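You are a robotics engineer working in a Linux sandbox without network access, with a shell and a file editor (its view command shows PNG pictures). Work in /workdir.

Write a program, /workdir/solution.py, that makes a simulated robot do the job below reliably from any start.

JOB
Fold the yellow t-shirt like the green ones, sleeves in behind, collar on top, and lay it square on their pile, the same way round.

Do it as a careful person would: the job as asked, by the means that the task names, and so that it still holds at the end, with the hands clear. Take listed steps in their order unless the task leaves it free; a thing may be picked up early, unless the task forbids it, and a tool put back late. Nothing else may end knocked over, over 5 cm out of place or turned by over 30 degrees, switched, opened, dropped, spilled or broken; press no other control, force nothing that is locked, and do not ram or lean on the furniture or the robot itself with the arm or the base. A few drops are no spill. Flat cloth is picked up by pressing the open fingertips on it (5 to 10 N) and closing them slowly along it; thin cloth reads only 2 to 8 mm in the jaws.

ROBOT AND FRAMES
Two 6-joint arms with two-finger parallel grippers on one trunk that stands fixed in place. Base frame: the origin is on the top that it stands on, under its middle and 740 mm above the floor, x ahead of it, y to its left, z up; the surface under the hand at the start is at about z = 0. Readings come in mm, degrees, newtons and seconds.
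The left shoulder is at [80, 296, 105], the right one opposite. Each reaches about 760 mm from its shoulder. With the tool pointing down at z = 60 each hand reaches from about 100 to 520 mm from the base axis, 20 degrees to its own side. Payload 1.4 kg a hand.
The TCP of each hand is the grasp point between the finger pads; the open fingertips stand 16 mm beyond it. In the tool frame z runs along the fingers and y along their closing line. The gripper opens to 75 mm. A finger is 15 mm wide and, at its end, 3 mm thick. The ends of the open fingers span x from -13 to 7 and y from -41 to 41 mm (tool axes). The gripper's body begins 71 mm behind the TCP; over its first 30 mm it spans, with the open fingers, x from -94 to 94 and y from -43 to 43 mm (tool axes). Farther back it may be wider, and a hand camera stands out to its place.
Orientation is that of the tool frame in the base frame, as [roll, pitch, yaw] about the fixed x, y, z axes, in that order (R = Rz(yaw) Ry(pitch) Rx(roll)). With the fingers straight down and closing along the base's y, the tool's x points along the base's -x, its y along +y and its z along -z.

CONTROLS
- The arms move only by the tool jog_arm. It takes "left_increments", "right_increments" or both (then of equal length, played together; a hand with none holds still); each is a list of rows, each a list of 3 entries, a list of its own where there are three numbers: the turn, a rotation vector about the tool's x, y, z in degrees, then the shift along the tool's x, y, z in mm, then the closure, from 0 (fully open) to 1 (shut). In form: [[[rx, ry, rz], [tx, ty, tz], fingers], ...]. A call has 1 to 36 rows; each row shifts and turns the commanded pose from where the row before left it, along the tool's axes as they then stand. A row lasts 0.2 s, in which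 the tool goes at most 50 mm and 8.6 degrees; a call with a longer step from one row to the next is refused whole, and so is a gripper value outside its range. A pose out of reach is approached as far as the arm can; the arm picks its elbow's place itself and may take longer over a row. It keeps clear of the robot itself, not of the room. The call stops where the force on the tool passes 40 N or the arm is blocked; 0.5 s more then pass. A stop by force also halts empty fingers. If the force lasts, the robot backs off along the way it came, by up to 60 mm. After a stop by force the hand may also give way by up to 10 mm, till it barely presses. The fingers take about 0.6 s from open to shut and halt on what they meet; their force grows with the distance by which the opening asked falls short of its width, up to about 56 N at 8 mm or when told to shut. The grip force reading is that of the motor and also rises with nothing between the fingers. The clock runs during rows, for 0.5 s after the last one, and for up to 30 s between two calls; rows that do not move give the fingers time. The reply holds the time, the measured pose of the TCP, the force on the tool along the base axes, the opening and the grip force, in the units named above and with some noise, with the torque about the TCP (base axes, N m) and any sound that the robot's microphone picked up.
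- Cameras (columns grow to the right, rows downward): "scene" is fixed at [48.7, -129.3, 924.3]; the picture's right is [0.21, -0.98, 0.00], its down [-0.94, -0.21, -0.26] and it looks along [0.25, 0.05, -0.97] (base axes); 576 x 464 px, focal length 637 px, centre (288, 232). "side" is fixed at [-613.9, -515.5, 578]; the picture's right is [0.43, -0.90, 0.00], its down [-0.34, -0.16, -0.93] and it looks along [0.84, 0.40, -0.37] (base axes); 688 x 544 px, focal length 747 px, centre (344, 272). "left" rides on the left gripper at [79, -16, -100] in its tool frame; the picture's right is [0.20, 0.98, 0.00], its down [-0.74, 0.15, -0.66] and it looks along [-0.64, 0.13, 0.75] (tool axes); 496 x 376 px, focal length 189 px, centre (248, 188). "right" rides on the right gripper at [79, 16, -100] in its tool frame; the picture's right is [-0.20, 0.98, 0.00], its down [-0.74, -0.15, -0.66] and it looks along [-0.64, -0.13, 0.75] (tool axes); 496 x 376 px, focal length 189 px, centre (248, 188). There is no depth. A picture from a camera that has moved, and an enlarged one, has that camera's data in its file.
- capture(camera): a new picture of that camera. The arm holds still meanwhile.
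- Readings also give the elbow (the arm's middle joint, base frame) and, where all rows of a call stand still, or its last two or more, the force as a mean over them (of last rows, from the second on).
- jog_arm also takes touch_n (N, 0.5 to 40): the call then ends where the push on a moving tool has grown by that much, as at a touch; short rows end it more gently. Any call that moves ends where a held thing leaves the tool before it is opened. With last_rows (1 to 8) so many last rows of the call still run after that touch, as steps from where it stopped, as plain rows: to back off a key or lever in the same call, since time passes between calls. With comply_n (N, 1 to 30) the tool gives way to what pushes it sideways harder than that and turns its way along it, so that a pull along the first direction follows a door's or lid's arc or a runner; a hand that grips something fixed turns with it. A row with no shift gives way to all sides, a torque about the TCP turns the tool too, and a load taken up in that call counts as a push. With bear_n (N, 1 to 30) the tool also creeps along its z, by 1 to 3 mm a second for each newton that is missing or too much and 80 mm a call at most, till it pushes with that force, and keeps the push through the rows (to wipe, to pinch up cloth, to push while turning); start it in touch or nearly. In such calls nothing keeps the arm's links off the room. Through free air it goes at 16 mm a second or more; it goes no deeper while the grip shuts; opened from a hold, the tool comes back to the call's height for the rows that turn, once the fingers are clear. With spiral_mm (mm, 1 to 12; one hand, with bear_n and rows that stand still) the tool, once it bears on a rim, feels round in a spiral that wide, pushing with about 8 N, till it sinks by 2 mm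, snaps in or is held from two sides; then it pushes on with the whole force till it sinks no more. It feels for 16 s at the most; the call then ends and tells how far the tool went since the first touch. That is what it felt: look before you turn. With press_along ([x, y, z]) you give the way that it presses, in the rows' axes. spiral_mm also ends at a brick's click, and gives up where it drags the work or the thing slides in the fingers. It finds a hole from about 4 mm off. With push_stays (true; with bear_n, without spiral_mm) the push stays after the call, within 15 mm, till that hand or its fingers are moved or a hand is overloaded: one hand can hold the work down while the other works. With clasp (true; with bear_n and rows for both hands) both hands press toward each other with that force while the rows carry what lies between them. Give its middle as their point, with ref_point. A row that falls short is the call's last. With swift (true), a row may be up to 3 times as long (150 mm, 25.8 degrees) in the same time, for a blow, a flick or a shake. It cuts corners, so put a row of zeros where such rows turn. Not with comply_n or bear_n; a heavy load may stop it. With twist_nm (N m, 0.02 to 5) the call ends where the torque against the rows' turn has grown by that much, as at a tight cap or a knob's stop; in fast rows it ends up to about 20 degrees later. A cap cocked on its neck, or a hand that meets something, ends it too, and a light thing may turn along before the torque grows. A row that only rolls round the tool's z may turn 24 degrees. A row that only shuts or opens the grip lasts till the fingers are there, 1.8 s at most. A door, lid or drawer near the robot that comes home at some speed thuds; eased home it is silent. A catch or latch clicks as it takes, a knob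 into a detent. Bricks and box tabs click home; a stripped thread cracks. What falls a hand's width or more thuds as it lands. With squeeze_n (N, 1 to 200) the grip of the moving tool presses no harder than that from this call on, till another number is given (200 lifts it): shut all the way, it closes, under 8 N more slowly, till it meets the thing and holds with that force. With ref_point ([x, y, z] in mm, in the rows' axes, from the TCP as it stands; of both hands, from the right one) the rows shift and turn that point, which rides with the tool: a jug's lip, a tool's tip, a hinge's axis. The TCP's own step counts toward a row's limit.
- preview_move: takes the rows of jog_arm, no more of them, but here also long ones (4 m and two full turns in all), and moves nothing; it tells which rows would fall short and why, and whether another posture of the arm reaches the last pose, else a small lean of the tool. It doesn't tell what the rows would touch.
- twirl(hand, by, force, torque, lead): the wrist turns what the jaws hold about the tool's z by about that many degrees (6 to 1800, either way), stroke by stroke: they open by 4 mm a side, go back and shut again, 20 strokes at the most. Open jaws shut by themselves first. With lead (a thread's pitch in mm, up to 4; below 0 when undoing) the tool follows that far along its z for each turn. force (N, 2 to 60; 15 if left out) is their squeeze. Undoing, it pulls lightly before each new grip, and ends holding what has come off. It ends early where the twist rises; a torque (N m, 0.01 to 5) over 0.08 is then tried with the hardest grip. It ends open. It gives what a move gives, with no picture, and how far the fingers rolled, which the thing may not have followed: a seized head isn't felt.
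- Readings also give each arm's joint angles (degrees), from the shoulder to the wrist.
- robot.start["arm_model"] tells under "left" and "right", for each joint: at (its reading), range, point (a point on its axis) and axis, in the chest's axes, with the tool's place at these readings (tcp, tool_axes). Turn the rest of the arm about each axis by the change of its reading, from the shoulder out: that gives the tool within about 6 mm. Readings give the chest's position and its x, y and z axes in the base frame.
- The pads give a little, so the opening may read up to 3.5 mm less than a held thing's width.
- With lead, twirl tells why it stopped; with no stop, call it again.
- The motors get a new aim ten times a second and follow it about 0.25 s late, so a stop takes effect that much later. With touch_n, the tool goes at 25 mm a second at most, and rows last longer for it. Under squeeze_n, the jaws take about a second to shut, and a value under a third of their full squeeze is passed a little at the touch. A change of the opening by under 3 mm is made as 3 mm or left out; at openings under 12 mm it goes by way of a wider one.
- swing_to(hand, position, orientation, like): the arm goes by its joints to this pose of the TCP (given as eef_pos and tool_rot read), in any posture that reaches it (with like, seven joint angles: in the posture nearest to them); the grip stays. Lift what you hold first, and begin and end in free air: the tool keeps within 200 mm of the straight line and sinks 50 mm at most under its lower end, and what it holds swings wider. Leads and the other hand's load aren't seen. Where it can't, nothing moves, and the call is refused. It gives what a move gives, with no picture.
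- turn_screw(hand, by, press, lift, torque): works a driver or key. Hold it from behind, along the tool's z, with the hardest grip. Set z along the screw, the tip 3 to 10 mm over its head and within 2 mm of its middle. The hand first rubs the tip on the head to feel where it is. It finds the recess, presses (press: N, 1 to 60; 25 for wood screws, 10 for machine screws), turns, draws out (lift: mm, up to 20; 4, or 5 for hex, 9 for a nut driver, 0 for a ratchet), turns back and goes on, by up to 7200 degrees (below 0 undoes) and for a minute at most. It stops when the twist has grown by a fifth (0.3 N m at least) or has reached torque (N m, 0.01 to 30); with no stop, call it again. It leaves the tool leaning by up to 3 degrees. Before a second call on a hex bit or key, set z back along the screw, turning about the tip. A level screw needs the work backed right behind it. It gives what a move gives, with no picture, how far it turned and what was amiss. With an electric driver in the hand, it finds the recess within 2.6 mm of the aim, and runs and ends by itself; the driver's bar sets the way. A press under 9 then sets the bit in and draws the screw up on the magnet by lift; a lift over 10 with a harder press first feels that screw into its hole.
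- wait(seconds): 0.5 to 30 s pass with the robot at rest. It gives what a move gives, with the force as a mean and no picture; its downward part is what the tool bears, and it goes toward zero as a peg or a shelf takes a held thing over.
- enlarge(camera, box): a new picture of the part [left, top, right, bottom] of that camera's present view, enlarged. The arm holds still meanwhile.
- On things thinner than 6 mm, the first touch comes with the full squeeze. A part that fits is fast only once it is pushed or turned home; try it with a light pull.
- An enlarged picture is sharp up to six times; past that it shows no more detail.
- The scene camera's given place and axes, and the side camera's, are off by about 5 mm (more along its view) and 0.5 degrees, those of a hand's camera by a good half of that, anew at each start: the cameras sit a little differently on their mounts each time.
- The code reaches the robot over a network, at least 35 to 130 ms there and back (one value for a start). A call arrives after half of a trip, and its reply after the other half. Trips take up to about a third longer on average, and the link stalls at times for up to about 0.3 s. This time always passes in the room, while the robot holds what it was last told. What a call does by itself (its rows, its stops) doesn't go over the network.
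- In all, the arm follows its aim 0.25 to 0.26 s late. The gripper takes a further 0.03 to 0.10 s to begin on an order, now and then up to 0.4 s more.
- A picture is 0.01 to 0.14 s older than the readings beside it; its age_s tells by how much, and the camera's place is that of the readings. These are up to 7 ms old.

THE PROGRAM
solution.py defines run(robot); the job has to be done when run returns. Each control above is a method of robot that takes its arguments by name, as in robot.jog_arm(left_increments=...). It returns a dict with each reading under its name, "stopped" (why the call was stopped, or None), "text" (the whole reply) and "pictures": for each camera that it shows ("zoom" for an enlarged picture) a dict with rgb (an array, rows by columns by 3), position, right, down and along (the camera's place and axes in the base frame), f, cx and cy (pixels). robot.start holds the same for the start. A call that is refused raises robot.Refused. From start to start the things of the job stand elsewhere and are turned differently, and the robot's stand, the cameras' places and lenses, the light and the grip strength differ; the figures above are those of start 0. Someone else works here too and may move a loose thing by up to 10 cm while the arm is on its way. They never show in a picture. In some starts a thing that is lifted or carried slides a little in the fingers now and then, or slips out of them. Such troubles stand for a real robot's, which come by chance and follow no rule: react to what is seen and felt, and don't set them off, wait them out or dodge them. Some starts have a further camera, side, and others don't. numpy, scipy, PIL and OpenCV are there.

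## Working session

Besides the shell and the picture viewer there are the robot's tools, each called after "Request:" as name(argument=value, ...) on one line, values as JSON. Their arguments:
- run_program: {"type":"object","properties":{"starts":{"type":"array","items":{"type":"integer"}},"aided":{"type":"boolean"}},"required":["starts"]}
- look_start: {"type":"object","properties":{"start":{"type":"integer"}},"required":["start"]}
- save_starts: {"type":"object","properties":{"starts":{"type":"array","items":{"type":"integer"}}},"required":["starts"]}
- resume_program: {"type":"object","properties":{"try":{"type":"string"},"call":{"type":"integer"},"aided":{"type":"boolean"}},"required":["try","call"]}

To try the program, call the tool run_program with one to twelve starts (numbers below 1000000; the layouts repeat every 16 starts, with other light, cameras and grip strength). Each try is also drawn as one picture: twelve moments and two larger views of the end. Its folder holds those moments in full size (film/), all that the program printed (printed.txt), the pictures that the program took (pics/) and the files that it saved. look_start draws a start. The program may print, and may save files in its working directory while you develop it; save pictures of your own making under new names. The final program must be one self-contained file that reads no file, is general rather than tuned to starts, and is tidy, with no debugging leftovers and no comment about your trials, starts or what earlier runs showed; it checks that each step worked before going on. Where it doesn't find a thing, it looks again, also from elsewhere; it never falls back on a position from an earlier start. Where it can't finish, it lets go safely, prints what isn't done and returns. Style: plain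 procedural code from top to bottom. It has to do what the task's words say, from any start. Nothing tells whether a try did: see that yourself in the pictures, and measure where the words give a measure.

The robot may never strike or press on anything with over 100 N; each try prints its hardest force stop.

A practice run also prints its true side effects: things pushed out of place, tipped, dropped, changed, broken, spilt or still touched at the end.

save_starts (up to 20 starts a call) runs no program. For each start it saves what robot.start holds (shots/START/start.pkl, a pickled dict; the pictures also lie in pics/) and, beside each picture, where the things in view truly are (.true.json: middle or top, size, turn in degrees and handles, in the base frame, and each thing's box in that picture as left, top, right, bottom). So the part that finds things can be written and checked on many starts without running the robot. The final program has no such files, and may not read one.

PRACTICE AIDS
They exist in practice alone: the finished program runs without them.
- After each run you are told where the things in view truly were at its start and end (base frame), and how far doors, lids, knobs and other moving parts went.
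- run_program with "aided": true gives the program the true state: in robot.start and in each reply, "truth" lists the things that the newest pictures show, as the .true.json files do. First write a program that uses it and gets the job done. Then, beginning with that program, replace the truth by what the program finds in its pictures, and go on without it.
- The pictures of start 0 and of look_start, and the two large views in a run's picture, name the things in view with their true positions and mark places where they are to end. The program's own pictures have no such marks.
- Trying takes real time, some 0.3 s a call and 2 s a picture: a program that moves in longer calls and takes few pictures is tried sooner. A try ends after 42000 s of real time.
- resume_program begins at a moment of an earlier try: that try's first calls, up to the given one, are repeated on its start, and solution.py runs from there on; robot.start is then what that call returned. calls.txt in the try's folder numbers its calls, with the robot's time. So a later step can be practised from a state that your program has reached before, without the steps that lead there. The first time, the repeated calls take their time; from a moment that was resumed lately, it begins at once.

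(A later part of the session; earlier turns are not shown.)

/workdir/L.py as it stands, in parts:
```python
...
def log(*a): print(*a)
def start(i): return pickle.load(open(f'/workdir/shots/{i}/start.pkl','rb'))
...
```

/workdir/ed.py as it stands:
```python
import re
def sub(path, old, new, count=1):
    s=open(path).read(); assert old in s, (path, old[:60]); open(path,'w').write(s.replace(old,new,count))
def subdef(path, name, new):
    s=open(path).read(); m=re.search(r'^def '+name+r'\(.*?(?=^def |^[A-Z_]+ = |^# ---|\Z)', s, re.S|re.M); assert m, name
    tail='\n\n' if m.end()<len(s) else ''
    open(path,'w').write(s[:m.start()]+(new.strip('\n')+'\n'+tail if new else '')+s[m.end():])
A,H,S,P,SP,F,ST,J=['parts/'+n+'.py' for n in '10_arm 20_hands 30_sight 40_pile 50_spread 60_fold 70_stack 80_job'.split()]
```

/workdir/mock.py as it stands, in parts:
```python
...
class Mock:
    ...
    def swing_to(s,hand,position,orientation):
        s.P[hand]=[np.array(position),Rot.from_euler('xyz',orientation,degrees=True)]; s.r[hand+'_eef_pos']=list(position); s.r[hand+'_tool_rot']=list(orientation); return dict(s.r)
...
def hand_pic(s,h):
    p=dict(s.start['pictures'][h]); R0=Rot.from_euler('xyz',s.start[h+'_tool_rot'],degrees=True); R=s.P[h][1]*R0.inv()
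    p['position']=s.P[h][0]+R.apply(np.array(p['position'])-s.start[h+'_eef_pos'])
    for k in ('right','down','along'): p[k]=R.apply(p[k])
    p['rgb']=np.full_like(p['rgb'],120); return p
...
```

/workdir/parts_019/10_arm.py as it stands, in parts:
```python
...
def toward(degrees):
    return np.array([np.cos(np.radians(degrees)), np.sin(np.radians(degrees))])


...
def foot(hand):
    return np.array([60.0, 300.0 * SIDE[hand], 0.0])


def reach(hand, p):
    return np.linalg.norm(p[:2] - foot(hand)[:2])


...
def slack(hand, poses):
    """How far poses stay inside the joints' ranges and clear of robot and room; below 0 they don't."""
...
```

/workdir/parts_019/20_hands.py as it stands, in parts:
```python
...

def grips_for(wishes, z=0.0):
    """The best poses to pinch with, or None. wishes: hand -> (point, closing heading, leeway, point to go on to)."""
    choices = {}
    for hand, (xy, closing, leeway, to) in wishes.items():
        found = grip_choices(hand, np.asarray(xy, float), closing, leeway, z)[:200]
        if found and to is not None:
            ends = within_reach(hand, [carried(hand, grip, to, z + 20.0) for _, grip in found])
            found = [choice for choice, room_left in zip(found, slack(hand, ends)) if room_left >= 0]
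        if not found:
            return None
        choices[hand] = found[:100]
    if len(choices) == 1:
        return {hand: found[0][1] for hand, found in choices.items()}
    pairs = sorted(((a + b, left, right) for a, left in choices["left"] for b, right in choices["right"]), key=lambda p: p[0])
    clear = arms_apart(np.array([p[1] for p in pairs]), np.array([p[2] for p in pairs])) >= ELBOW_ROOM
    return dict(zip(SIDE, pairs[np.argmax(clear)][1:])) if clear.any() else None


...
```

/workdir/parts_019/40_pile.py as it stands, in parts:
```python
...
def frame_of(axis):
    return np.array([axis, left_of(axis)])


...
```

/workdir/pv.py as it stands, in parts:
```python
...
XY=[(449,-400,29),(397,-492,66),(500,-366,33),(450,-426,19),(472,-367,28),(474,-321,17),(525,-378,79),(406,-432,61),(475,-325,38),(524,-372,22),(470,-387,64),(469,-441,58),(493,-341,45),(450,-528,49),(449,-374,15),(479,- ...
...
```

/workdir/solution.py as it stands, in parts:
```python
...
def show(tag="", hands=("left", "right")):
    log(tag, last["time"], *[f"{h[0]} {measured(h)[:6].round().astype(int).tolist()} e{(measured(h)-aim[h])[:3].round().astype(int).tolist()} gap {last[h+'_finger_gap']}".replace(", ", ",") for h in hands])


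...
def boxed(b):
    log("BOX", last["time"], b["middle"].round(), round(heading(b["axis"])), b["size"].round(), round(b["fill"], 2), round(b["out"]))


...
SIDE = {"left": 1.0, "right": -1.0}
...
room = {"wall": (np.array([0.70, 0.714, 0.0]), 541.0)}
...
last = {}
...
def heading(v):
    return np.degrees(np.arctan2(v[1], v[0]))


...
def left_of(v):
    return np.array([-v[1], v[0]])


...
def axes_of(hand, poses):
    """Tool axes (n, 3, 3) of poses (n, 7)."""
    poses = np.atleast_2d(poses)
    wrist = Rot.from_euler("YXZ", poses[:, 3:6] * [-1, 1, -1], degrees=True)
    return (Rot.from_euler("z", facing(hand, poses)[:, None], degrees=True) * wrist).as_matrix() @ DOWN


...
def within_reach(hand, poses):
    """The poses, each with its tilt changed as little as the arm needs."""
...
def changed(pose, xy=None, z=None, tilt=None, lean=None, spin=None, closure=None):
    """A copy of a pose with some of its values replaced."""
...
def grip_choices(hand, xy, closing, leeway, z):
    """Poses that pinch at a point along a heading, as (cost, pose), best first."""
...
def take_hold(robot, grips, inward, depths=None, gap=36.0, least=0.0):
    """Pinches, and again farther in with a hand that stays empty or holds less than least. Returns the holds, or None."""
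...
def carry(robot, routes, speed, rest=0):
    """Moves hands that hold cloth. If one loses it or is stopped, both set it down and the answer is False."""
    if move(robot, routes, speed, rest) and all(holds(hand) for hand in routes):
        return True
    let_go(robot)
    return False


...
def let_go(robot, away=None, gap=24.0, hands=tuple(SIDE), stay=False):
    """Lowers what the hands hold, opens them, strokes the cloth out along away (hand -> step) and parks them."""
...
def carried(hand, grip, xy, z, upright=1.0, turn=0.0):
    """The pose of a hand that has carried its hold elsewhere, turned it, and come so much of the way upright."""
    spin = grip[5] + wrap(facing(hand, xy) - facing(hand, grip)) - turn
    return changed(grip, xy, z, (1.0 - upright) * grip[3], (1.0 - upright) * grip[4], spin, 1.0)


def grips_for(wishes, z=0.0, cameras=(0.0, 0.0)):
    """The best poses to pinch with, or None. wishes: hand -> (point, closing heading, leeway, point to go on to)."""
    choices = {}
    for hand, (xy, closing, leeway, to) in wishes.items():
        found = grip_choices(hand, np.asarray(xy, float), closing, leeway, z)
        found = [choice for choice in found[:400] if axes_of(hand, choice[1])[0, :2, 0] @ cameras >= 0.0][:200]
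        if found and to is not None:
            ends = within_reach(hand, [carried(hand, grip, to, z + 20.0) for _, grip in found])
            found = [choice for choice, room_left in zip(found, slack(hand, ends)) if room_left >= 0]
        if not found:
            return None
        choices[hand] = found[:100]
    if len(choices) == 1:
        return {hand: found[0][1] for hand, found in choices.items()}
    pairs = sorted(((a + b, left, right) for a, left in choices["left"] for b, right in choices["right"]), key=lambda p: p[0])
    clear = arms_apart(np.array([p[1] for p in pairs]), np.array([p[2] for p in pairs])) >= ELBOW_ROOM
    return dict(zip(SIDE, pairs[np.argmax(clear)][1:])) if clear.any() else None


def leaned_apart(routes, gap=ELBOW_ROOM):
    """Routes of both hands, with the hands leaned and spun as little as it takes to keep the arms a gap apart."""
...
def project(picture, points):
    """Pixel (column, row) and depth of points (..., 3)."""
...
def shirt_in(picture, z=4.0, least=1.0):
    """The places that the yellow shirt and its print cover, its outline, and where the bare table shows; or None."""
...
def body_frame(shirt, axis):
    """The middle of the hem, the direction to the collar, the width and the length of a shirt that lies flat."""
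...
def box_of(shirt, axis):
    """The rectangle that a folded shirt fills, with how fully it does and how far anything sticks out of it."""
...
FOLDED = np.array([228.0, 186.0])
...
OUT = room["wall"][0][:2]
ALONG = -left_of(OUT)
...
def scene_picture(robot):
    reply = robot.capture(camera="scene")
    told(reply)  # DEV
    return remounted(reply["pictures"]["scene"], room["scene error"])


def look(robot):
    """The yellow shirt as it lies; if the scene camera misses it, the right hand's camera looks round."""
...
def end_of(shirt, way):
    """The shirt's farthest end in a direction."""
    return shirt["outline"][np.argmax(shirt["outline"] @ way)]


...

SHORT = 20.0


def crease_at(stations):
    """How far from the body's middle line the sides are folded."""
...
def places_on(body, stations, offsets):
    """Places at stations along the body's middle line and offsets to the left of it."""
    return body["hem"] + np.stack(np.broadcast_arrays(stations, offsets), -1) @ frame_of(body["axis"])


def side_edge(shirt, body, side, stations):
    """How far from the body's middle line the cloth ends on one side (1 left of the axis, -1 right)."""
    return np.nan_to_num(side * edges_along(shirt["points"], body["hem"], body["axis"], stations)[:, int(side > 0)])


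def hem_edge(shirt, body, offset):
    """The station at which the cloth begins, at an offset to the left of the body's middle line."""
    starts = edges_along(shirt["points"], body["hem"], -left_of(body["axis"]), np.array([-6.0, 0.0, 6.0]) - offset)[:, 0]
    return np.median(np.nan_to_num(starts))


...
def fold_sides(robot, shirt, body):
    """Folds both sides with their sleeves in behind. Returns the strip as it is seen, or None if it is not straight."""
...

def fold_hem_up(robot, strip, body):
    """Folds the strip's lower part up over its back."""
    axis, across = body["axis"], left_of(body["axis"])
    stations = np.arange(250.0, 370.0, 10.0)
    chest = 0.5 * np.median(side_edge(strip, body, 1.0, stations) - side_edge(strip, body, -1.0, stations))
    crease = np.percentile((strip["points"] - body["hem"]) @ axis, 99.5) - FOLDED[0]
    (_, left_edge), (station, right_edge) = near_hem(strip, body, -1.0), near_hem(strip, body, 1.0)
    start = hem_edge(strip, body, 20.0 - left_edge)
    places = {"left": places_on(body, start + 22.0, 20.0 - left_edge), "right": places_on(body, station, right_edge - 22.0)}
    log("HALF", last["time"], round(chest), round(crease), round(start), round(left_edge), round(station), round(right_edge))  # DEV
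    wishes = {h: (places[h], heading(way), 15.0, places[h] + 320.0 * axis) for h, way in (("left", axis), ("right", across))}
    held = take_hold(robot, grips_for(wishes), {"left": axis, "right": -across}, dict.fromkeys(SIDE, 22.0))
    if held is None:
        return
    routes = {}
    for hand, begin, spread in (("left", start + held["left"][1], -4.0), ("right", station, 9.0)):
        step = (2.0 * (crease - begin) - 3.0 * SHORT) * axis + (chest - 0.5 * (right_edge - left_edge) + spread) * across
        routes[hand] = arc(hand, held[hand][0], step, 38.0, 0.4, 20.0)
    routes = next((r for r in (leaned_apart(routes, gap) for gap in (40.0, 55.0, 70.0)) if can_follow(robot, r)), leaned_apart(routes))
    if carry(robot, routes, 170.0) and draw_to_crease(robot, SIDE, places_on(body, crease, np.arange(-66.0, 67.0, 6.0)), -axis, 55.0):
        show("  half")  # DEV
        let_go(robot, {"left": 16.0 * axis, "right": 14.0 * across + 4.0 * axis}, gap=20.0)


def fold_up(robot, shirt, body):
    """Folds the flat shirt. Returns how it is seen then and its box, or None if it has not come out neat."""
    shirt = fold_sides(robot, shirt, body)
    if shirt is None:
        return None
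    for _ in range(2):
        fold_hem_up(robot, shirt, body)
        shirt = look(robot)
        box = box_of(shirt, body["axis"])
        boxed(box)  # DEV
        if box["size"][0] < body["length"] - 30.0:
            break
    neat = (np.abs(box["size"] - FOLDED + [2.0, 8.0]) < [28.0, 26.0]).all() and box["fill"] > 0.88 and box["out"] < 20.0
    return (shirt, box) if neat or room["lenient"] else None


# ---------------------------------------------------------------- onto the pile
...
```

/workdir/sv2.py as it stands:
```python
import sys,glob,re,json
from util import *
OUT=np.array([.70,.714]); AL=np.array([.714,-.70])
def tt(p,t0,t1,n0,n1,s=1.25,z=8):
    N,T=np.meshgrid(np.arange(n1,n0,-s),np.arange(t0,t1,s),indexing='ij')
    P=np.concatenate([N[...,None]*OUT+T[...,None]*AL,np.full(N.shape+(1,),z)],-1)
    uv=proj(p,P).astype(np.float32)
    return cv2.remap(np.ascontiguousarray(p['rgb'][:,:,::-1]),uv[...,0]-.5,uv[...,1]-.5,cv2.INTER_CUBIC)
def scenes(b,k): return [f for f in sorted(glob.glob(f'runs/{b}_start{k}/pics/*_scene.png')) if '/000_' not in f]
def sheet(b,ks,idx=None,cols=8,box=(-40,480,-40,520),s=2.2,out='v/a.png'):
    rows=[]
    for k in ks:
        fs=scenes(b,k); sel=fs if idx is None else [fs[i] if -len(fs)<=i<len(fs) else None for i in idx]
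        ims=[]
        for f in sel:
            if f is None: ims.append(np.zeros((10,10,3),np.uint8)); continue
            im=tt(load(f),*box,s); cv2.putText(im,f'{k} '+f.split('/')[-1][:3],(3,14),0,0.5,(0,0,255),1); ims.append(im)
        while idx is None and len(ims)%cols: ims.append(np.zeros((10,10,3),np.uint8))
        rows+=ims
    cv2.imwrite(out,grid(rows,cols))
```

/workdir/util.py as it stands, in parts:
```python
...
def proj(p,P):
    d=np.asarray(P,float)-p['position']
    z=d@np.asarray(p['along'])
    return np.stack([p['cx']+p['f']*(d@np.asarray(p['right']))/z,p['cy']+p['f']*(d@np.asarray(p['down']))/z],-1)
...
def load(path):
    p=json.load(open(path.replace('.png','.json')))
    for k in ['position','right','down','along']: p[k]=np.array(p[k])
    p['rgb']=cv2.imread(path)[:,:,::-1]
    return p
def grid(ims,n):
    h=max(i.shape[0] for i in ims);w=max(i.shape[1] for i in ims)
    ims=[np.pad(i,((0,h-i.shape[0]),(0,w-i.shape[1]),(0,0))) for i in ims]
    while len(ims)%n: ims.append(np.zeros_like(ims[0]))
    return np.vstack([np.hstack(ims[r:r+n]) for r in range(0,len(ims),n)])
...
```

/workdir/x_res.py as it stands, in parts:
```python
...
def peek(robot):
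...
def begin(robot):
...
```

```bash
cd /workdir && cat util.py L.py fv.py pv.py | head -90; python - <<'E'
from sv2 import *
ims=[]
for k in (32,33,34,35,38,39,42,43):
    d=f'runs/019_start{k}'
    L=open(d+'/log.txt').read()
    fs=scenes('019',k)
    print(k,[f.split('/')[-1][:3] for f in fs])
E
```

```text
import numpy as np, cv2, pickle, json
def proj(p,P):
    d=np.asarray(P,float)-p['position']
    z=d@np.asarray(p['along'])
    return np.stack([p['cx']+p['f']*(d@np.asarray(p['right']))/z,p['cy']+p['f']*(d@np.asarray(p['down']))/z],-1)
def top(p,x0=-100,x1=800,y0=-600,y1=600,s=1.0,z=0):
    X,Y=np.meshgrid(np.arange(x1,x0,-s),np.arange(y1,y0,-s),indexing='ij')
    uv=proj(p,np.stack([X,Y,np.full_like(X,z,dtype=float)],-1)).astype(np.float32)
    return cv2.remap(np.ascontiguousarray(p['rgb'][:,:,::-1]),uv[...,0]-.5,uv[...,1]-.5,cv2.INTER_CUBIC)
def load(path):
    p=json.load(open(path.replace('.png','.json')))
    for k in ['position','right','down','along']: p[k]=np.array(p[k])
    p['rgb']=cv2.imread(path)[:,:,::-1]
    return p
def grid(ims,n):
    h=max(i.shape[0] for i in ims);w=max(i.shape[1] for i in ims)
    ims=[np.pad(i,((0,h-i.shape[0]),(0,w-i.shape[1]),(0,0))) for i in ims]
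    while len(ims)%n: ims.append(np.zeros_like(ims[0]))
    return np.vstack([np.hstack(ims[r:r+n]) for r in range(0,len(ims),n)])
def ray(p,u,v,z=0):
    d=p['along']+p['right']*(u-p['cx'])/p['f']+p['down']*(v-p['cy'])/p['f']
    return (p['position']+d*(z-p['position'][2])/d[2])
import glob,re,pickle,json,numpy as np,cv2
from util import load,grid,top
exec(''.join(open(f).read() for f in sorted(glob.glob('/workdir/parts/[0-7]*.py'))))
def log(*a): print(*a)
def start(i): return pickle.load(open(f'/workdir/shots/{i}/start.pkl','rb'))
def zooms(run): return sorted(glob.glob(f'/workdir/runs/{run}/pics/*zoom.png'))
from L import *
import L,sys
from pv import XY,tips_of
from sv2 import scenes, tt
def final_view(d,s=1.25,half=190):
    t=open(d+'/log.txt').read(); m=re.findall(r'PILE \S+ \[([^\]]*)\] \S+ True',t)
    if not m or 'FINAL' not in t: return None
    x=np.array(m[-1].split(),float); p=load(sorted(glob.glob(d+'/pics/*_right.png'))[-1]); p=drooped(p,tips_of(p),x[3:])
    ax=toward(x[2]); u=np.arange(half,-half,-s); xy=x[:2]+u[:,None,None]*ax+u[None,:,None]*left_of(ax)
    im=sample(p,xy,56.)[0][:,:,::-1].astype(np.uint8).copy(); c=half/s
    for e,col in ((0,(255,0,0)),(25,(0,0,255))): cv2.rectangle(im,(int(c-(94.5+e)/s),int(c-(114.5+e)/s)),(int(c+(94.5+e)/s),int(c+(114.5+e)/s)),col,1)
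    cv2.putText(im,d.split('start')[1],(3,16),0,0.6,(0,0,255),2); return im
def pack_view(d,s=1.25):
    k=d.split('start')[1]; b=d[5:8]; fs=scenes(b,k)
    return [tt(load(f),23,403,-60,320,s) for f in fs[-3:-1]]
if __name__=='__main__':
    ims=[]
    for d in sorted(glob.glob(f'runs/{sys.argv[1]}_start*')):
        im=final_view(d)
        if im is not None: ims.append(im)
    cv2.imwrite('v/a.png',grid(ims,5 if len(ims)<11 else 4))
from L import *
import L
XY=[(449,-400,29),(397,-492,66),(500,-366,33),(450,-426,19),(472,-367,28),(474,-321,17),(525,-378,79),(406,-432,61),(475,-325,38),(524,-372,22),(470,-387,64),(469,-441,58),(493,-341,45),(450,-528,49),(449,-374,15),(479,-364,50)]
def tips_of(p):
    R=np.array([p['right'],p['down'],p['along']]); lens=np.array([[-0.20,0.98,0.],[-0.74,-0.15,-0.66],[-0.64,-0.13,0.75]])
    return np.array(p['position'])+R.T@lens@(FINGERTIPS-[79,16,-100])
def views(pat):
  for d in sorted(glob.glob(pat)):
    t=open(d+'/log.txt').read(); n=t.count('PILE'); c=0
    for q in sorted(glob.glob(d+'/pics/*_right.png'))[1:]:
        p=load(q)
        if p['position'][2]>300 and p['position'][1]<-100 and c<n:
            c+=1; yield d,XY[int(d.split('start')[1])%16],p
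32 ['002', '009', '021', '032', '043', '045', '050', '062', '064', '069', '084', '086', '091', '107']
33 ['002', '009', '019', '030', '044', '046', '049', '066', '068', '073', '088', '090', '097', '118']
34 ['002', '009', '020', '031', '044', '046', '051', '061', '063', '068', '082', '084', '089', '107']
35 ['002', '009', '023', '034', '042', '044', '047', '059', '061', '064', '078', '092', '094', '098', '114']
38 ['002', '009', '028', '042', '053', '061', '063', '068', '081', '083', '088', '099', '101', '104', '121']
39 ['002', '009', '019', '030', '040', '042', '047', '060', '062', '065', '078', '080', '085', '103']
42 ['002', '009', '019', '030', '041', '043', '048', '059', '061', '066', '078', '080', '084', '100']
43 ['002', '009', '020', '031', '042', '052', '054', '059', '069', '071', '075', '091', '093', '097', '114']
```

```bash
cd /workdir && python - <<'E'
from sv2 import *
st={32:('069','091'),33:('073','097'),34:('068','089'),35:('078','098'),38:('088','104'),39:('065','085'),42:('066','084'),43:('075','097')}
a=[];b=[]
for k,(s,p) in st.items():
    a.append(tt(load(f'runs/019_start{k}/pics/{s}_scene.png'),93,333,-30,470,1.0,15))
    b.append(tt(load(f'runs/019_start{k}/pics/{p}_scene.png'),93,333,-30,250,1.0,25))
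cv2.imwrite('v/a.png',np.vstack([np.hstack(a),np.hstack(b)]))
E
```

```text
(no output)
```

View /workdir/v/a.png

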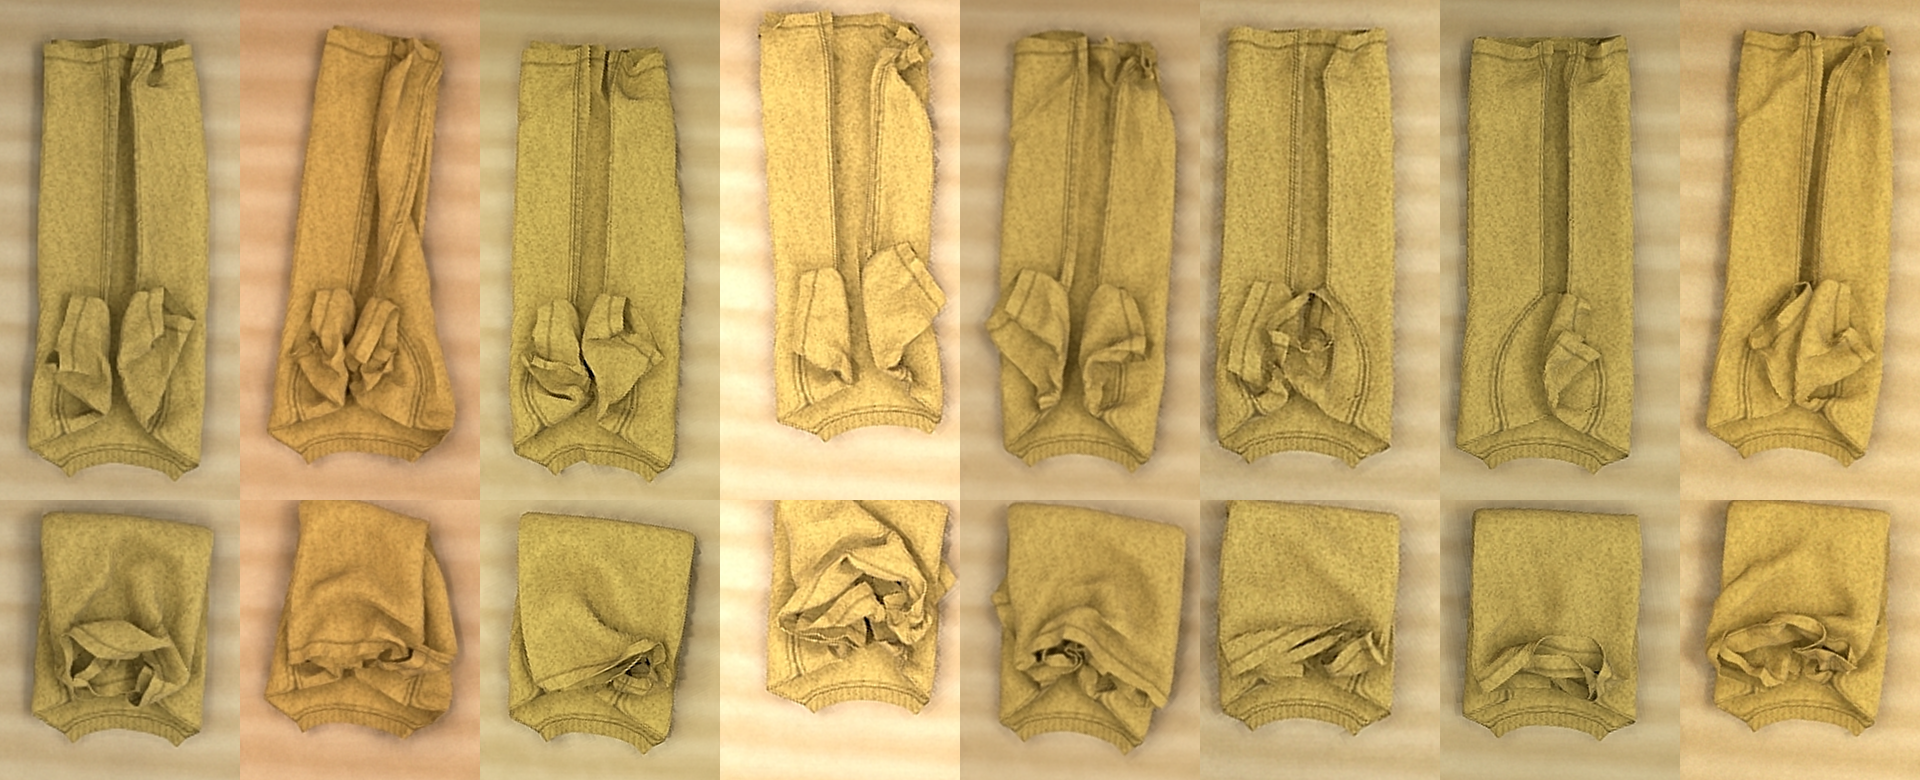

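```bash
cd /workdir && python - <<'E'
from sv2 import *
import os
ims=[]
for d in sorted(glob.glob('runs/0[01][0-9]_start*')):
    if int(d[5:8])>16 or int(d[5:8])<6: continue
    fs=[f for f in sorted(glob.glob(d+'/pics/*_scene.png')) if '/000_' not in f]
    if not fs: continue
    if int(d[5:8])==16: continue
    im=tt(load(fs[-1]),-50,480,-60,500,2.4,15); cv2.putText(im,d[5:],(3,14),0,0.5,(0,0,255),1); ims.append(im)
print(len(ims))
cv2.imwrite('v/a.png',grid(ims[-24:],8))
E
```

```text
41
```

View /workdir/v/a.png

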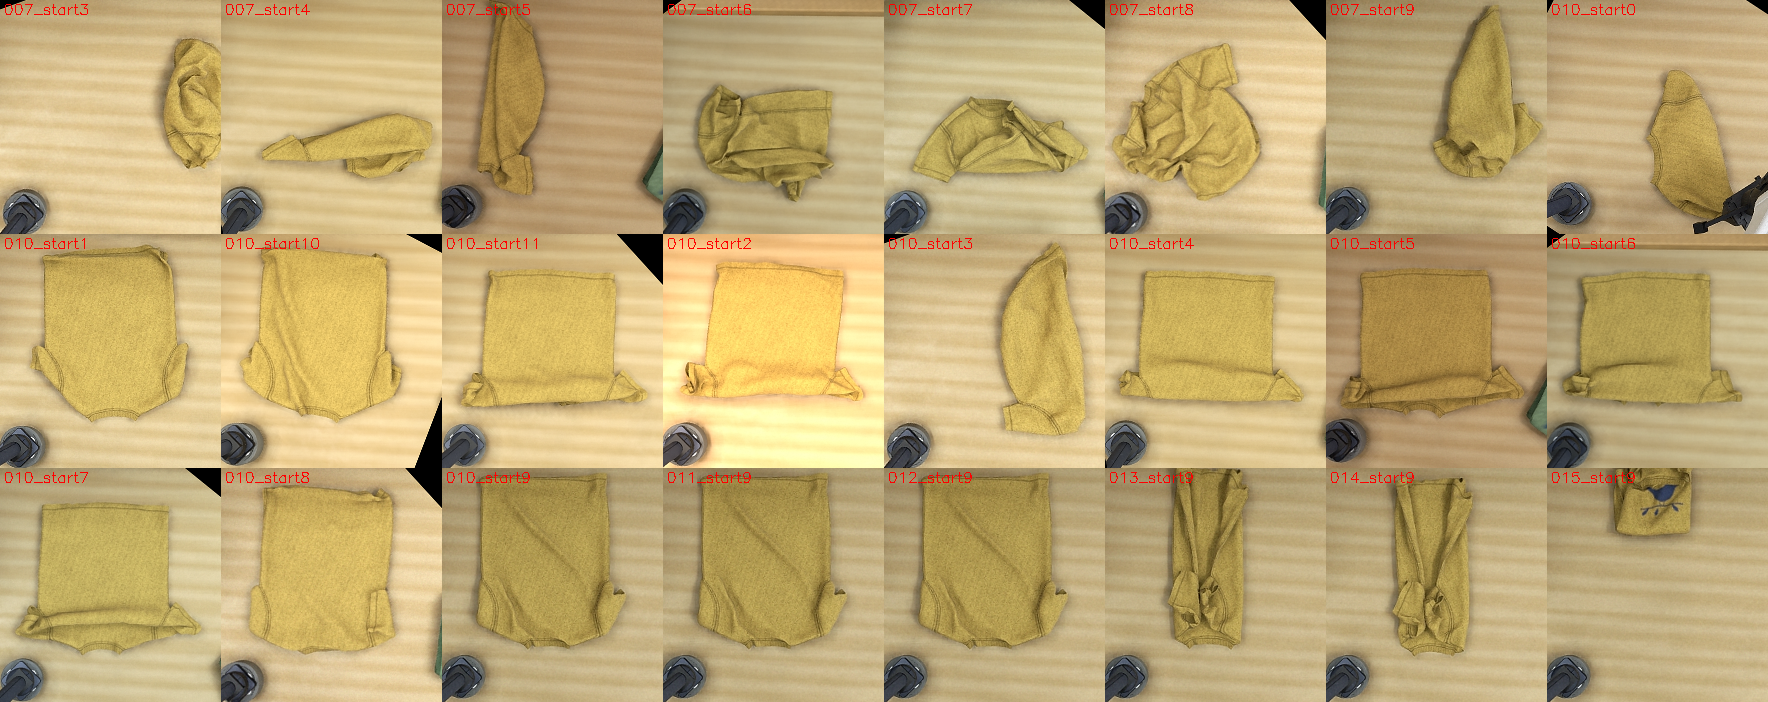

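```bash
cd /workdir && ls runs/015_start9 runs/015_start9/pics runs/015_start9/film; cut -c1-250 runs/015_start9/log.txt | tail -20; python - <<'E'
from sv2 import *
fs=sorted(glob.glob('runs/015_start9/pics/*_scene.png'))
ims=[tt(load(f),60,360,-30,570,1.0,15) for f in fs[-3:]]
zs=[cv2.resize(cv2.imread(f),(600,600)) for f in sorted(glob.glob('runs/015_start9/pics/*zoom.png'))[-2:]]
cv2.imwrite('v/a.png',np.hstack(ims+zs))
E
```

```text
runs/015_start9:
calls.txt
film
film.png
log.txt
pics
printed.txt
solution.py

runs/015_start9/film:
00_0s.png
01_18s.png
02_31s.png
03_39s.png
04_54s.png
05_67s.png
06_84s.png
07_101s.png
08_112s.png
09_112s.png
10_135s.png
11_136s.png

runs/015_start9/pics:
067_scene.json
067_scene.png
068_scene.json
068_scene.png
069_zoom.json
069_zoom.png
072_left.json
072_left.png
073_right.json
073_right.png
080_zoom.json
080_zoom.png
081_scene.json
081_scene.png
{'hem': array([500.32644048, 216.40980987]), 'axis': array([-0.74023274, -0.67235071]), 'width': np.float64(171.9173074946676), 'length': np.float64(431.38655415983976)}
[[164.0, -20.0, 0.0, 14.0, 6.0, -24.0, 0.0], [247.0, -118.0, 0.0, -0.0, 0.0, 17.0, 0.0]]
hover 116.1 l [160. -20.  19.] e[-4.  0.  3.] fz 3.2 gap 34.8/0.0 r [ 243. -119.   23.] e[-4. -1.  7.] fz 2.5 gap 37.7/0.1
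touch 117.9 l [162. -24.  12.] e[-5. -4. 19.] fz 13.5 gap 34.8/0.0 r [ 247. -117.    6.] e[-3.  0. 10.] fz 5.5 gap 34.8/0.8
   hand left [-14. -16.] 0.97
   hand right [-4. -8.] 0.95
pinch 125.7 l [164. -26.  12.] e[-2. -8. 23.] fz 13.4 gap 1.9/51.1 r [ 247. -117.    5.] e[-0.  1. 15.] fz 12.1 gap 6.3/8.2
half 129.8 l [441. 235.  27.] e[-10.  -4.   3.] fz 3.7 gap 1.9/51.4 r [521. 141.  23.] e[-13.  -4.  -1.] fz -2.1 gap 3.7/55.8
   truth [[[420,267,29],[524,121,1],[497,206,6],[445,244,15]],[475,165,33],0.22,57]
```

View /workdir/v/a.png

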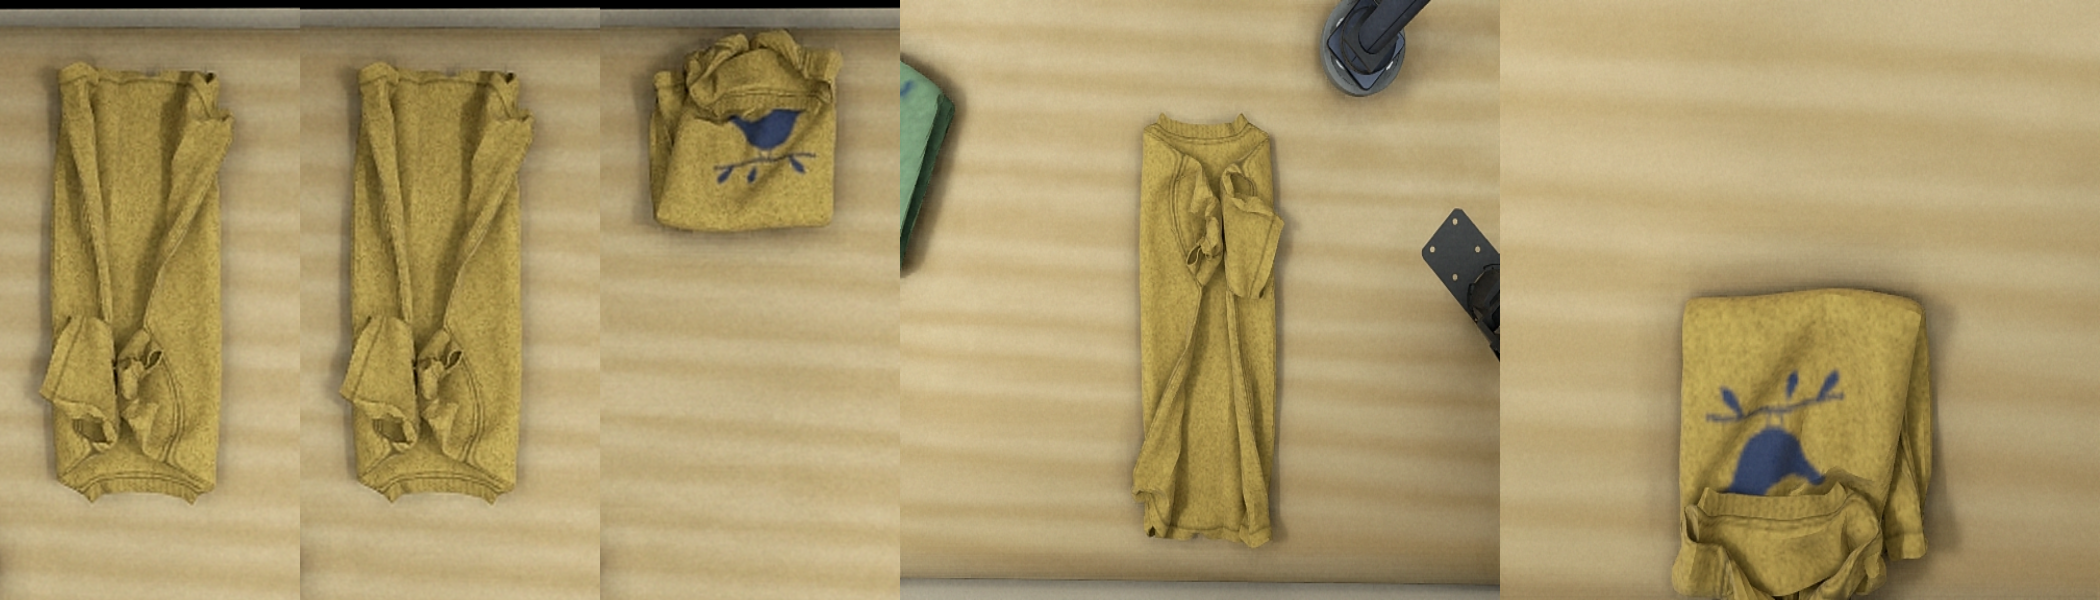

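```bash
cd /workdir && cat mock.py | head -80; cat t.py; python - <<'E'
from L import *
from pv import XY
for k,(x,y,h) in enumerate(XY):
    F=frame_of(toward(h)); m=np.array([x,y])
    r=lambda a,l: round(reach('left',m+np.array([a,l])@F))
    need=next(s for s in range(0,400,5) if r(-108+s,80)<=778)
    lat=next((s for s in range(0,400,5) if r(-108,80+s)<=778),None)
    print(k,h,'start',r(-108,80),'end',r(80,80),'axial',need,'lateral',lat,'right',round(reach('right',m+np.array([-108+need,-80])@F)),round(reach('right',m+np.array([80+need,-80])@F)), 'crease mid',round(reach('right',m+np.array([-110,0])@F)))
for z in (70,120,160,250):
    best=0
    for R in range(700,820,2):
        P=np.array([[*(foot('left')[:2]+R*toward(-62)),z,t,0,s,1] for t in range(60,112,2) for s in (-90,-60,-30,0,30,60,90)])
        ok=slack('left',P)>=0
        if ok.any(): best=(R,P[ok][0][3:6])
    print(z,best)
E
```

```text
from util import load
import glob, pickle, sys, os, numpy as np
from scipy.spatial.transform import Rotation as Rot
PILE=[[449,-400,-61],[397,-492,-24],[500,-366,-57],[450,-426,-71],[472,-367,-62],[474,-321,-73],[525,-378,-11],[406,-432,-29],[475,-325,-52],[524,-372,-68],[470,-387,-26],[469,-441,-32]]
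class Mock:
    class Refused(Exception): pass
    def __init__(s,i,truths=(),pics=()):
        s.pics=[load(p) if isinstance(p,str) else p for p in pics]
        s.start=pickle.load(open(f'/workdir/shots/{i}/start.pkl','rb')); s.start['truth']=[dict(name='green',centre=PILE[i][:2]+[31],yaw=PILE[i][2])]; s.r=dict(s.start); s.truths=list(truths)
        s.P={h:[np.array(s.r[h+'_eef_pos']),Rot.from_euler('xyz',s.r[h+'_tool_rot'],degrees=True)] for h in ('left','right')}
    def jog_arm(s,swift=False,**k):
        n=0
        for h in s.P:
            for t,sh,c in k.get(h+'_increments',[]):
                assert np.linalg.norm(t)<=(25.8 if swift else 8.6) and np.linalg.norm(sh)<=(150 if swift else 50),(t,sh)
                s.P[h][0]=s.P[h][0]+s.P[h][1].apply(sh); s.P[h][1]=s.P[h][1]*Rot.from_rotvec(t,degrees=True)
                s.r[h+'_finger_gap']=max(3,75*(1-c))
            n=max(n,len(k.get(h+'_increments',[])))
            s.r[h+'_eef_pos']=list(s.P[h][0]+[0,0,max(0,3-(s.P[h][0]+s.P[h][1].apply([-3,0,16]))[2])]); s.r[h+'_tool_rot']=list(s.P[h][1].as_euler('xyz',degrees=True))
        assert 0<n<=36
        s.r['time']=round(s.r['time']+0.2*n+0.6,1); return dict(s.r)
    def preview_move(s,**k): return {}
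    def wait(s,seconds): return dict(s.r)
    def swing_to(s,hand,position,orientation):
        s.P[hand]=[np.array(position),Rot.from_euler('xyz',orientation,degrees=True)]; s.r[hand+'_eef_pos']=list(position); s.r[hand+'_tool_rot']=list(orientation); return dict(s.r)
    def capture(s,camera):
        r=dict(s.r)
        if camera in s.P: r['pictures']={camera:hand_pic(s,camera)}
        if s.truths and camera=='scene':
            T=s.truths.pop(0); r['truth']=[dict(name='yellow',own_corners=T[:4],neck=T[4],lies_open=0,top_z=0)]
        return r
    def enlarge(s,camera,box):
        r=dict(s.r)
        if camera=='side': return r
        r['pictures']={'zoom':(s.pics.pop(0) if len(s.pics)>1 else s.pics[0]) if s.pics else s.start['pictures'][camera]}; return r
def test(i,truths,pics=(),path='/workdir/solution.py'):
    os.makedirs('/tmp/m',exist_ok=True); os.chdir('/tmp/m'); open('log.txt','w').close()
    g={}; exec(open(path).read(),g); m=Mock(i,truths,pics); g['run'](m); print('T',m.r['time']); return open('log.txt').read()

def hand_pic(s,h):
    p=dict(s.start['pictures'][h]); R0=Rot.from_euler('xyz',s.start[h+'_tool_rot'],degrees=True); R=s.P[h][1]*R0.inv()
    p['position']=s.P[h][0]+R.apply(np.array(p['position'])-s.start[h+'_eef_pos'])
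    for k in ('right','down','along'): p[k]=R.apply(p[k])
    p['rgb']=np.full_like(p['rgb'],120); return p
def Z(run,k=-1): return sorted(glob.glob(f'/workdir/runs/{run}/pics/*zoom.png'))[k]

import cv2
N=np.array([.7,.714]);TT=np.array([.714,-.7])
def syn(poly):
    from util import proj
    p=dict(position=np.array([300.,0,900]),right=np.array([0,-1.,0]),down=np.array([-1.,0,0]),along=np.array([0,0,-1.]),f=500,cx=350,cy=350)
    im=np.full((700,700,3),(215,180,130),np.uint8); cv2.fillPoly(im,[proj(p,[[*(t*TT+n*N),0] for t,n in poly]).astype(np.int32)],(200,170,70)); p['rgb']=im; return p
def rect(t0,t1,n0,n1): return syn([(t0,n0),(t1,n0),(t1,n1),(t0,n1)])
from mock import *
import sys,time
PILE+= [[493,-341,-45],[450,-528,-41],[449,-374,-75],[479,-364,-40]]
def S(run,k): return load(sorted(glob.glob(f'/workdir/runs/{run}/pics/*zoom.png'))[k])
def poly_pic(m,pts):
    from util import proj
    p=dict(m.start['pictures']['scene']); p={k:(np.array(v) if k in('position','right','down','along') else v) for k,v in p.items()}
    q0=m.g['remounted'](p,m.g['room']['scene error']); im=np.full(p['rgb'].shape,(215,180,130),np.uint8); cv2.fillPoly(im,[proj(q0,[[*q,0] for q in pts]).astype(np.int32)],(200,170,70)); p['rgb']=im; return p
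def green_pic(m,p,i,yellow=False):
    from util import proj
    p={k:(np.array(v) if k in('position','right','down','along') else v) for k,v in p.items()}
    H=m.g['HALF_TOP']; o=np.vstack([H,(H*[1,-1])[::-1]]); d=m.g['toward'](PILE[i][2]+90); F=np.array([d,[-d[1],d[0]]]); im=np.full(p['rgb'].shape,(215,180,130),np.uint8)
    for q,c in ((o,(200,170,70) if yellow else (120,160,120)),(np.array([[-30,-30],[-30,30],[-70,30],[-70,-30]]),(50,70,120))):
        cv2.fillPoly(im,[proj(p,np.c_[q@F+PILE[i][:2],np.full(len(q),40)]).astype(np.int32)],c)
    p['rgb']=im; return p
class M(Mock):
    def capture(s,camera):
        r=dict(s.r); g=s.g
        if camera=='scene':
            import inspect; st=inspect.stack(); names=[f.function for f in st]; j=[16,17,18,19,21,22,24,26][s.i%8]
            loc=lambda n: st[names.index(n)].frame.f_locals
            if 'spread_out' in names:
                k=s.k; s.k+=1; fs=sorted(glob.glob(f'/workdir/runs/018_start{j}/pics/*_scene.png'))
                p=g['remounted'](load(fs[min(k,3)+1]),g['scene_error'](load(fs[0]))-g['room']['scene error']); s.flat=p; s.n=0
            elif 'fold_up' in names:
                b=loc('fold_up')['body']; P=lambda l: poly_pic(s,[b['hem']+b['axis']*v+g['left_of'](b['axis'])*u for v,u in l])
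                if 'fold_sides' in names:
                    e=8*('draw_to_crease' in names)
                    p=P(((0,155),(0,-78-e),(420,-85-e),(420,100),(370,190),(290,200),(270,155))) if s.n==0 else P(((0,78+e),(0,-78),(420,-85),(420,85+e)))
                    s.n+=not e
                else: p=P(((194-8*('draw_to_crease' in names),85),(194-8*('draw_to_crease' in names),-85),(420,-88),(420,88)))
            else: p=s.start['pictures']['scene']
        elif camera=='right' and s.r['right_eef_pos'][2]>100: p=green_pic(s,hand_pic(s,camera),s.i,'tow' in open('log.txt').read())
        else: p=hand_pic(s,camera)
        r['pictures']={camera:p}; return r
    def enlarge(s,camera,box): return dict(s.r)
def go(i):
    os.makedirs(f'/tmp/m{i}',exist_ok=True); os.chdir(f'/tmp/m{i}'); open('log.txt','w').close()
    g={}; exec(compile(open('/workdir/solution.py').read(),'solution.py','exec'),g); m=M(i); m.g=g; m.i=i; m.k=0; t=time.time(); g['run'](m); print('==',i,'T',m.r['time'],'cpu',round(time.time()-t,1)); return open('log.txt').read()
if __name__=='__main__':
    for i in sys.argv[2:]:
        print('\n'.join(l[:250] for l in go(int(i)).split('\n') if any(k in l for k in sys.argv[1].split(','))))
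0 29 start 729 end 725 axial 0 lateral 0 right 401 515 crease mid 331
1 66 start 886 end 748 axial 145 lateral 200 right 466 502 crease mid 413
2 33 start 725 end 723 axial 0 lateral 0 right 437 558 crease mid 370
3 19 start 734 end 764 axial 0 lateral 0 right 393 522 crease mid 329
4 28 start 705 end 714 axial 0 lateral 0 right 401 530 crease mid 336
5 17 start 644 end 700 axial 0 lateral 0 right 358 519 crease mid 313
6 79 start 851 end 709 axial 95 lateral 140 right 551 582 crease mid 481
7 61 start 819 end 698 axial 60 lateral 60 right 447 486 crease mid 371
8 38 start 688 end 668 axial 0 lateral 0 right 409 529 crease mid 341
9 22 start 720 end 762 axial 0 lateral 0 right 436 580 crease mid 379
10 64 start 803 end 690 axial 40 lateral 35 right 488 535 crease mid 407
11 58 start 840 end 738 axial 110 lateral 80 right 511 578 crease mid 422
12 45 start 726 end 683 axial 0 lateral 0 right 448 548 crease mid 375
13 49 start 895 end 811 axial 300 lateral 145 right 592 700 crease mid 445
14 15 start 678 end 728 axial 0 lateral 0 right 354 504 crease mid 301
15 50 start 753 end 687 axial 0 lateral 0 right 456 534 crease mid 379
70 (766, array([ 90.,   0., -60.]))
120 (778, array([ 96.,   0., -30.]))
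160 (786, array([100.,   0.,   0.]))
250 (774, array([108.,   0.,   0.]))
```

```bash
cd /workdir && cp -r parts parts_026 && python - <<'E'
from ed import *
sub(H,'def grips_for(wishes, z=0.0, cameras=(0.0, 0.0)):','def grips_for(wishes, z=0.0):')
sub(H,'''        found = grip_choices(hand, np.asarray(xy, float), closing, leeway, z)
        found = [choice for choice in found[:400] if axes_of(hand, choice[1])[0, :2, 0] @ cameras >= 0.0][:200]
        if found and to is not None:
            ends = within_reach(hand, [carried(hand, grip, to, z + 20.0) for _, grip in found])
            found = [choice for choice, room_left in zip(found, slack(hand, ends)) if room_left >= 0]
        if not found:
            return None
        choices[hand] = found[:100]
''','''        choices[hand] = grip_choices(hand, np.asarray(xy, float), closing, leeway, z)[:100]
        if not choices[hand]:
            return None
''')
sub(H,'for hand, (xy, closing, leeway, to) in wishes.items():','for hand, (xy, closing, leeway) in wishes.items():')
sub(H,'(point, closing heading, leeway, point to go on to)','(point, closing heading, leeway)')
for p in (SP,F,ST):
    s=open(p).read()
    import re
    s=re.sub(r'(\d+\.0), None\)',r'\1)',s); open(p,'w').write(s)
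subdef(F,'fold_hem_up','''
def corner_ways(axis, degrees):
    """For each hand the way out of its corner of the collar's end, so far round from the axis toward that hand."""
    aside = -np.sign(left_of(axis) @ ALONG) * left_of(axis)
    return {hand: toward(degrees) @ [axis, side * aside] for hand, side in SIDE.items()}


def take_corners(robot, corners, ways, depth, z, least):
    """Pinches two corners (hand -> corner), each along its way out; the left hand makes room for the right."""
    held = {}
    for hand in SIDE:
        grips = grips_for({hand: (corners[hand] - depth * ways[hand], heading(ways[hand]), 0.0)}, z)
        hold = take_hold(robot, grips, {hand: -ways[hand]}, {hand: depth}, depth + 16.0, least)
        if hold is None:
            return None
        held.update(hold)
        if hand == "left" and not carry(robot, {hand: [changed(held[hand][0], z=z + 18.0, tilt=50.0)]}, 200.0):
            return None
    return held


def fold_over(robot, strip, body):
    """Lifts the strip by its shoulders, which draws the hem within easy reach, and lays them on the hem's corners."""
    axis, across, ways = body["axis"], left_of(body["axis"]), corner_ways(body["axis"], 45.0)
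    corners = {hand: end_of(strip, way) for hand, way in corner_ways(axis, 65.0).items()}
    held = take_corners(robot, {h: corners[h] + 10.0 * (axis + s * across) for h, s in SIDE.items()}, ways, 22.0, 0.0, 0.0)
    if held is None:
        return

    def routes_by(*steps):
        return leaned_apart({h: [carried(h, hold, hold[:2] + step - 3.0 * SIDE[h] * across, z, turn=share * FLIP_SPIN[h]) for step, z, share in steps]
                             for h, (hold, _) in held.items()})

    if not carry(robot, routes_by((0.0, 40.0, 0.0), (5.0 * axis, 120.0, 0.3), (0.0, 195.0, 0.5)), 170.0):
        return
    show("  lifted"); peek(robot)  # DEV
    shirt = shirt_in(scene_picture(robot), least=0.05) or strip
    hem = np.mean([hem_edge(shirt, body, offset) for offset in (-45.0, 0.0, 45.0)])
    middle = 0.5 * np.diff([side_edge(shirt, body, side, hem + np.arange(30.0, 100.0, 10.0)).mean() for side in (-1.0, 1.0)])[0]
    step = places_on(body, hem, middle) - np.mean(list(corners.values()), axis=0) - OVERLAP * axis
    log("HALF", last["time"], round(hem), round(middle), frame_of(axis) @ step, [((c - body["hem"]) @ frame_of(axis).T).round() for c in corners.values()], [((v[0][:2] - body["hem"]) @ frame_of(axis).T).round() for v in held.values()])  # DEV
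    if carry(robot, routes_by(*[(step + back * axis, z, share) for back, z, share in ((170.0, 200.0, 0.6), (85.0, 135.0, 0.85), (25.0, 70.0, 1.0), (0.0, 36.0, 1.0))]), 170.0):
        show("  half"); peek(robot)  # DEV
        let_go(robot, {hand: 22.0 * way for hand, way in corner_ways(-axis, 35.0).items()}, gap=20.0)
''')
subdef(F,'fold_up','''
def fold_up(robot, shirt, body):
    """Folds the flat shirt. Returns how it is seen then and its box, or None if it has not come out neat."""
    shirt = fold_sides(robot, shirt, body)
    if shirt is None:
        return None
    for _ in range(2):
        fold_over(robot, shirt, body)
        shirt = look(robot)
        box = box_of(shirt, -body["axis"])
        boxed(box)  # DEV
        if box["size"][0] < body["length"] - 30.0:
            break
    neat = (np.abs(box["size"] - FOLDED + [2.0, 8.0]) < [28.0, 26.0]).all() and box["fill"] > 0.88 and box["out"] < 20.0
    return (shirt, box) if neat or room["lenient"] else None
''')
sub(F,'SHORT = 20.0\n','SHORT = 20.0\nOVERLAP = 0.0\nFLIP_SPIN = {"left": 90.0, "right": -65.0}\n')
E
grep -n "None)" parts/5*.py parts/6*.py parts/7*.py | grep grips; cat > x_fold.py <<'E'


def run(robot):
    begin(robot)
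    shirt = look(robot)
    body = body_frame(shirt, -OUT)
    fold_over(robot, shirt, body)
    shirt = look(robot)
    boxed(box_of(shirt, OUT))
    u, z = project(scene_picture(robot), np.array([*shirt["points"].mean(0), 20.0]))
    robot.enlarge(camera="scene", box=[int(u[0] - 110), int(u[1] - 110), int(u[0] + 110), int(u[1] + 110)])
E
cat > m2.py <<'E'
from mock import *
import sys
class M(Mock):
    def capture(s,camera):
        r=dict(s.r)
        if camera=='side': raise Exception()
        if camera=='scene':
            import inspect; names=[f.function for f in inspect.stack()]
            if 'begin' in names: p=s.start['pictures']['scene']
            else: p=s.scene(names)
        else: p=hand_pic(s,camera)
        r['pictures']={camera:p}; return r
    def enlarge(s,camera,box): return dict(s.r)
def poly_pic(m,pts):
    from util import proj
    p=dict(m.start['pictures']['scene']); p={k:(np.array(v) if k in('position','right','down','along') else v) for k,v in p.items()}
    q0=m.g['remounted'](p,m.g['room']['scene error']); im=np.full(p['rgb'].shape,(215,180,130),np.uint8); cv2.fillPoly(im,[proj(q0,[[*(t*TT+n*N),0] for t,n in pts]).astype(np.int32)],(200,170,70)); p['rgb']=im; return p
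def sym(l): return [(213+u,n) for u,n in l]+[(213-u,n) for u,n in l[::-1]]
def scene(m,names):
    if 'fold_over' in names: m.folded=True; return poly_pic(m,sym([(79,335),(88,30)]))
    if getattr(m,'folded',False): return poly_pic(m,sym([(86,145),(88,335),(57,368),(30,352)]))
    return poly_pic(m,sym([(79,430),(88,35),(57,2),(30,18)]))
if __name__=='__main__':
    os.makedirs('/tmp/m',exist_ok=True); os.chdir('/tmp/m'); open('log.txt','w').close()
    g={}; exec(compile(open('/workdir/solution.py').read(),'solution.py','exec'),g); m=M(0); m.g=g; m.scene=lambda n: scene(m,n)
    for h in ('left','right'):
        P=g['parked'](h); R=g['axes_of'](h,P)[0]; m.swing_to(h,P[:3]-R@g['FINGERTIPS'],Rot.from_matrix(R).as_euler('xyz',degrees=True))
    g['run'](m); print(open('log.txt').read())
E
cat parts/*.py x_res.py x_fold.py > solution.py && python m2.py
```

```text
   green [449, -400, 31] -61
  hover 3.6 l [117,-78,20,0,0,11] e[0,0,0] gap 38.0
  edge left None [117. -78.   3.]
  pinch 7.0 l [135,-73,3,0,0,11] e[0,0,21] gap 3
  hover 11.0 r [224,-181,20,0,0,40] e[0,0,0] gap 38.0
  edge right None [ 224. -181.    3.]
  pinch 14.4 r [220,-165,3,0,0,40] e[0,0,15] gap 3
  lifted 17.2 l [134,-76,195,18,0,-34] e[0,0,0] gap 3 r [226,-164,195,29,30,70] e[0,0,0] gap 3
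HALF 17.2 94 0 [-298.42712929    0.07241634] [array([393., -86.]), array([392.,  86.])] [array([388., -61.]), array([387.,  61.])]
  half 20.2 l [343,137,36,19,-5,-31] e[0,0,0] gap 3 r [435,49,36,11,25,107] e[0,0,0] gap 3
BOX 24.8 [327.  30.] 45 [211. 174.] 0.99 12
```

Request:
resume_program(try="019_start32", call=55, aided=true)

```text
start 32: the program ran to its end; ended at 127 s after 30 calls; force stops 0; side effects: none; picture: runs/027_start32/film.png
truly, at the start (base frame, mm): yellow stamped t-shirt middle [228.0, -173.0, 30.0], its own corners (two of the hem, then the upper outer ends) [[195.0, -189.0, 2.0], [161.0, -141.0, 2.0], [174.0, -181.0, 23.0], [252.0, -148.0, 2.0]], the middle of its top edge [207.0, -104.0, 2.0], 21% lying open; folded green t-shirt middle [449.0, -400.0, 31.0], turned -61.0 degrees; folded green t-shirt middle [455.0, -392.0, 10.0], turned -63.0 degrees
truly, at the end (base frame, mm): yellow stamped t-shirt middle [297.0, 35.0, 15.0], its own corners (two of the hem, then the upper outer ends) [[364.0, 100.0, 11.0], [386.0, 79.0, 12.0], [324.0, -14.0, 11.0], [226.0, 96.0, 1.0]], the middle of its top edge [379.0, 107.0, 4.0], 28% lying open; folded green t-shirt middle [449.0, -400.0, 31.0], turned -61.0 degrees; folded green t-shirt middle [455.0, -392.0, 10.0], turned -63.0 degrees
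```

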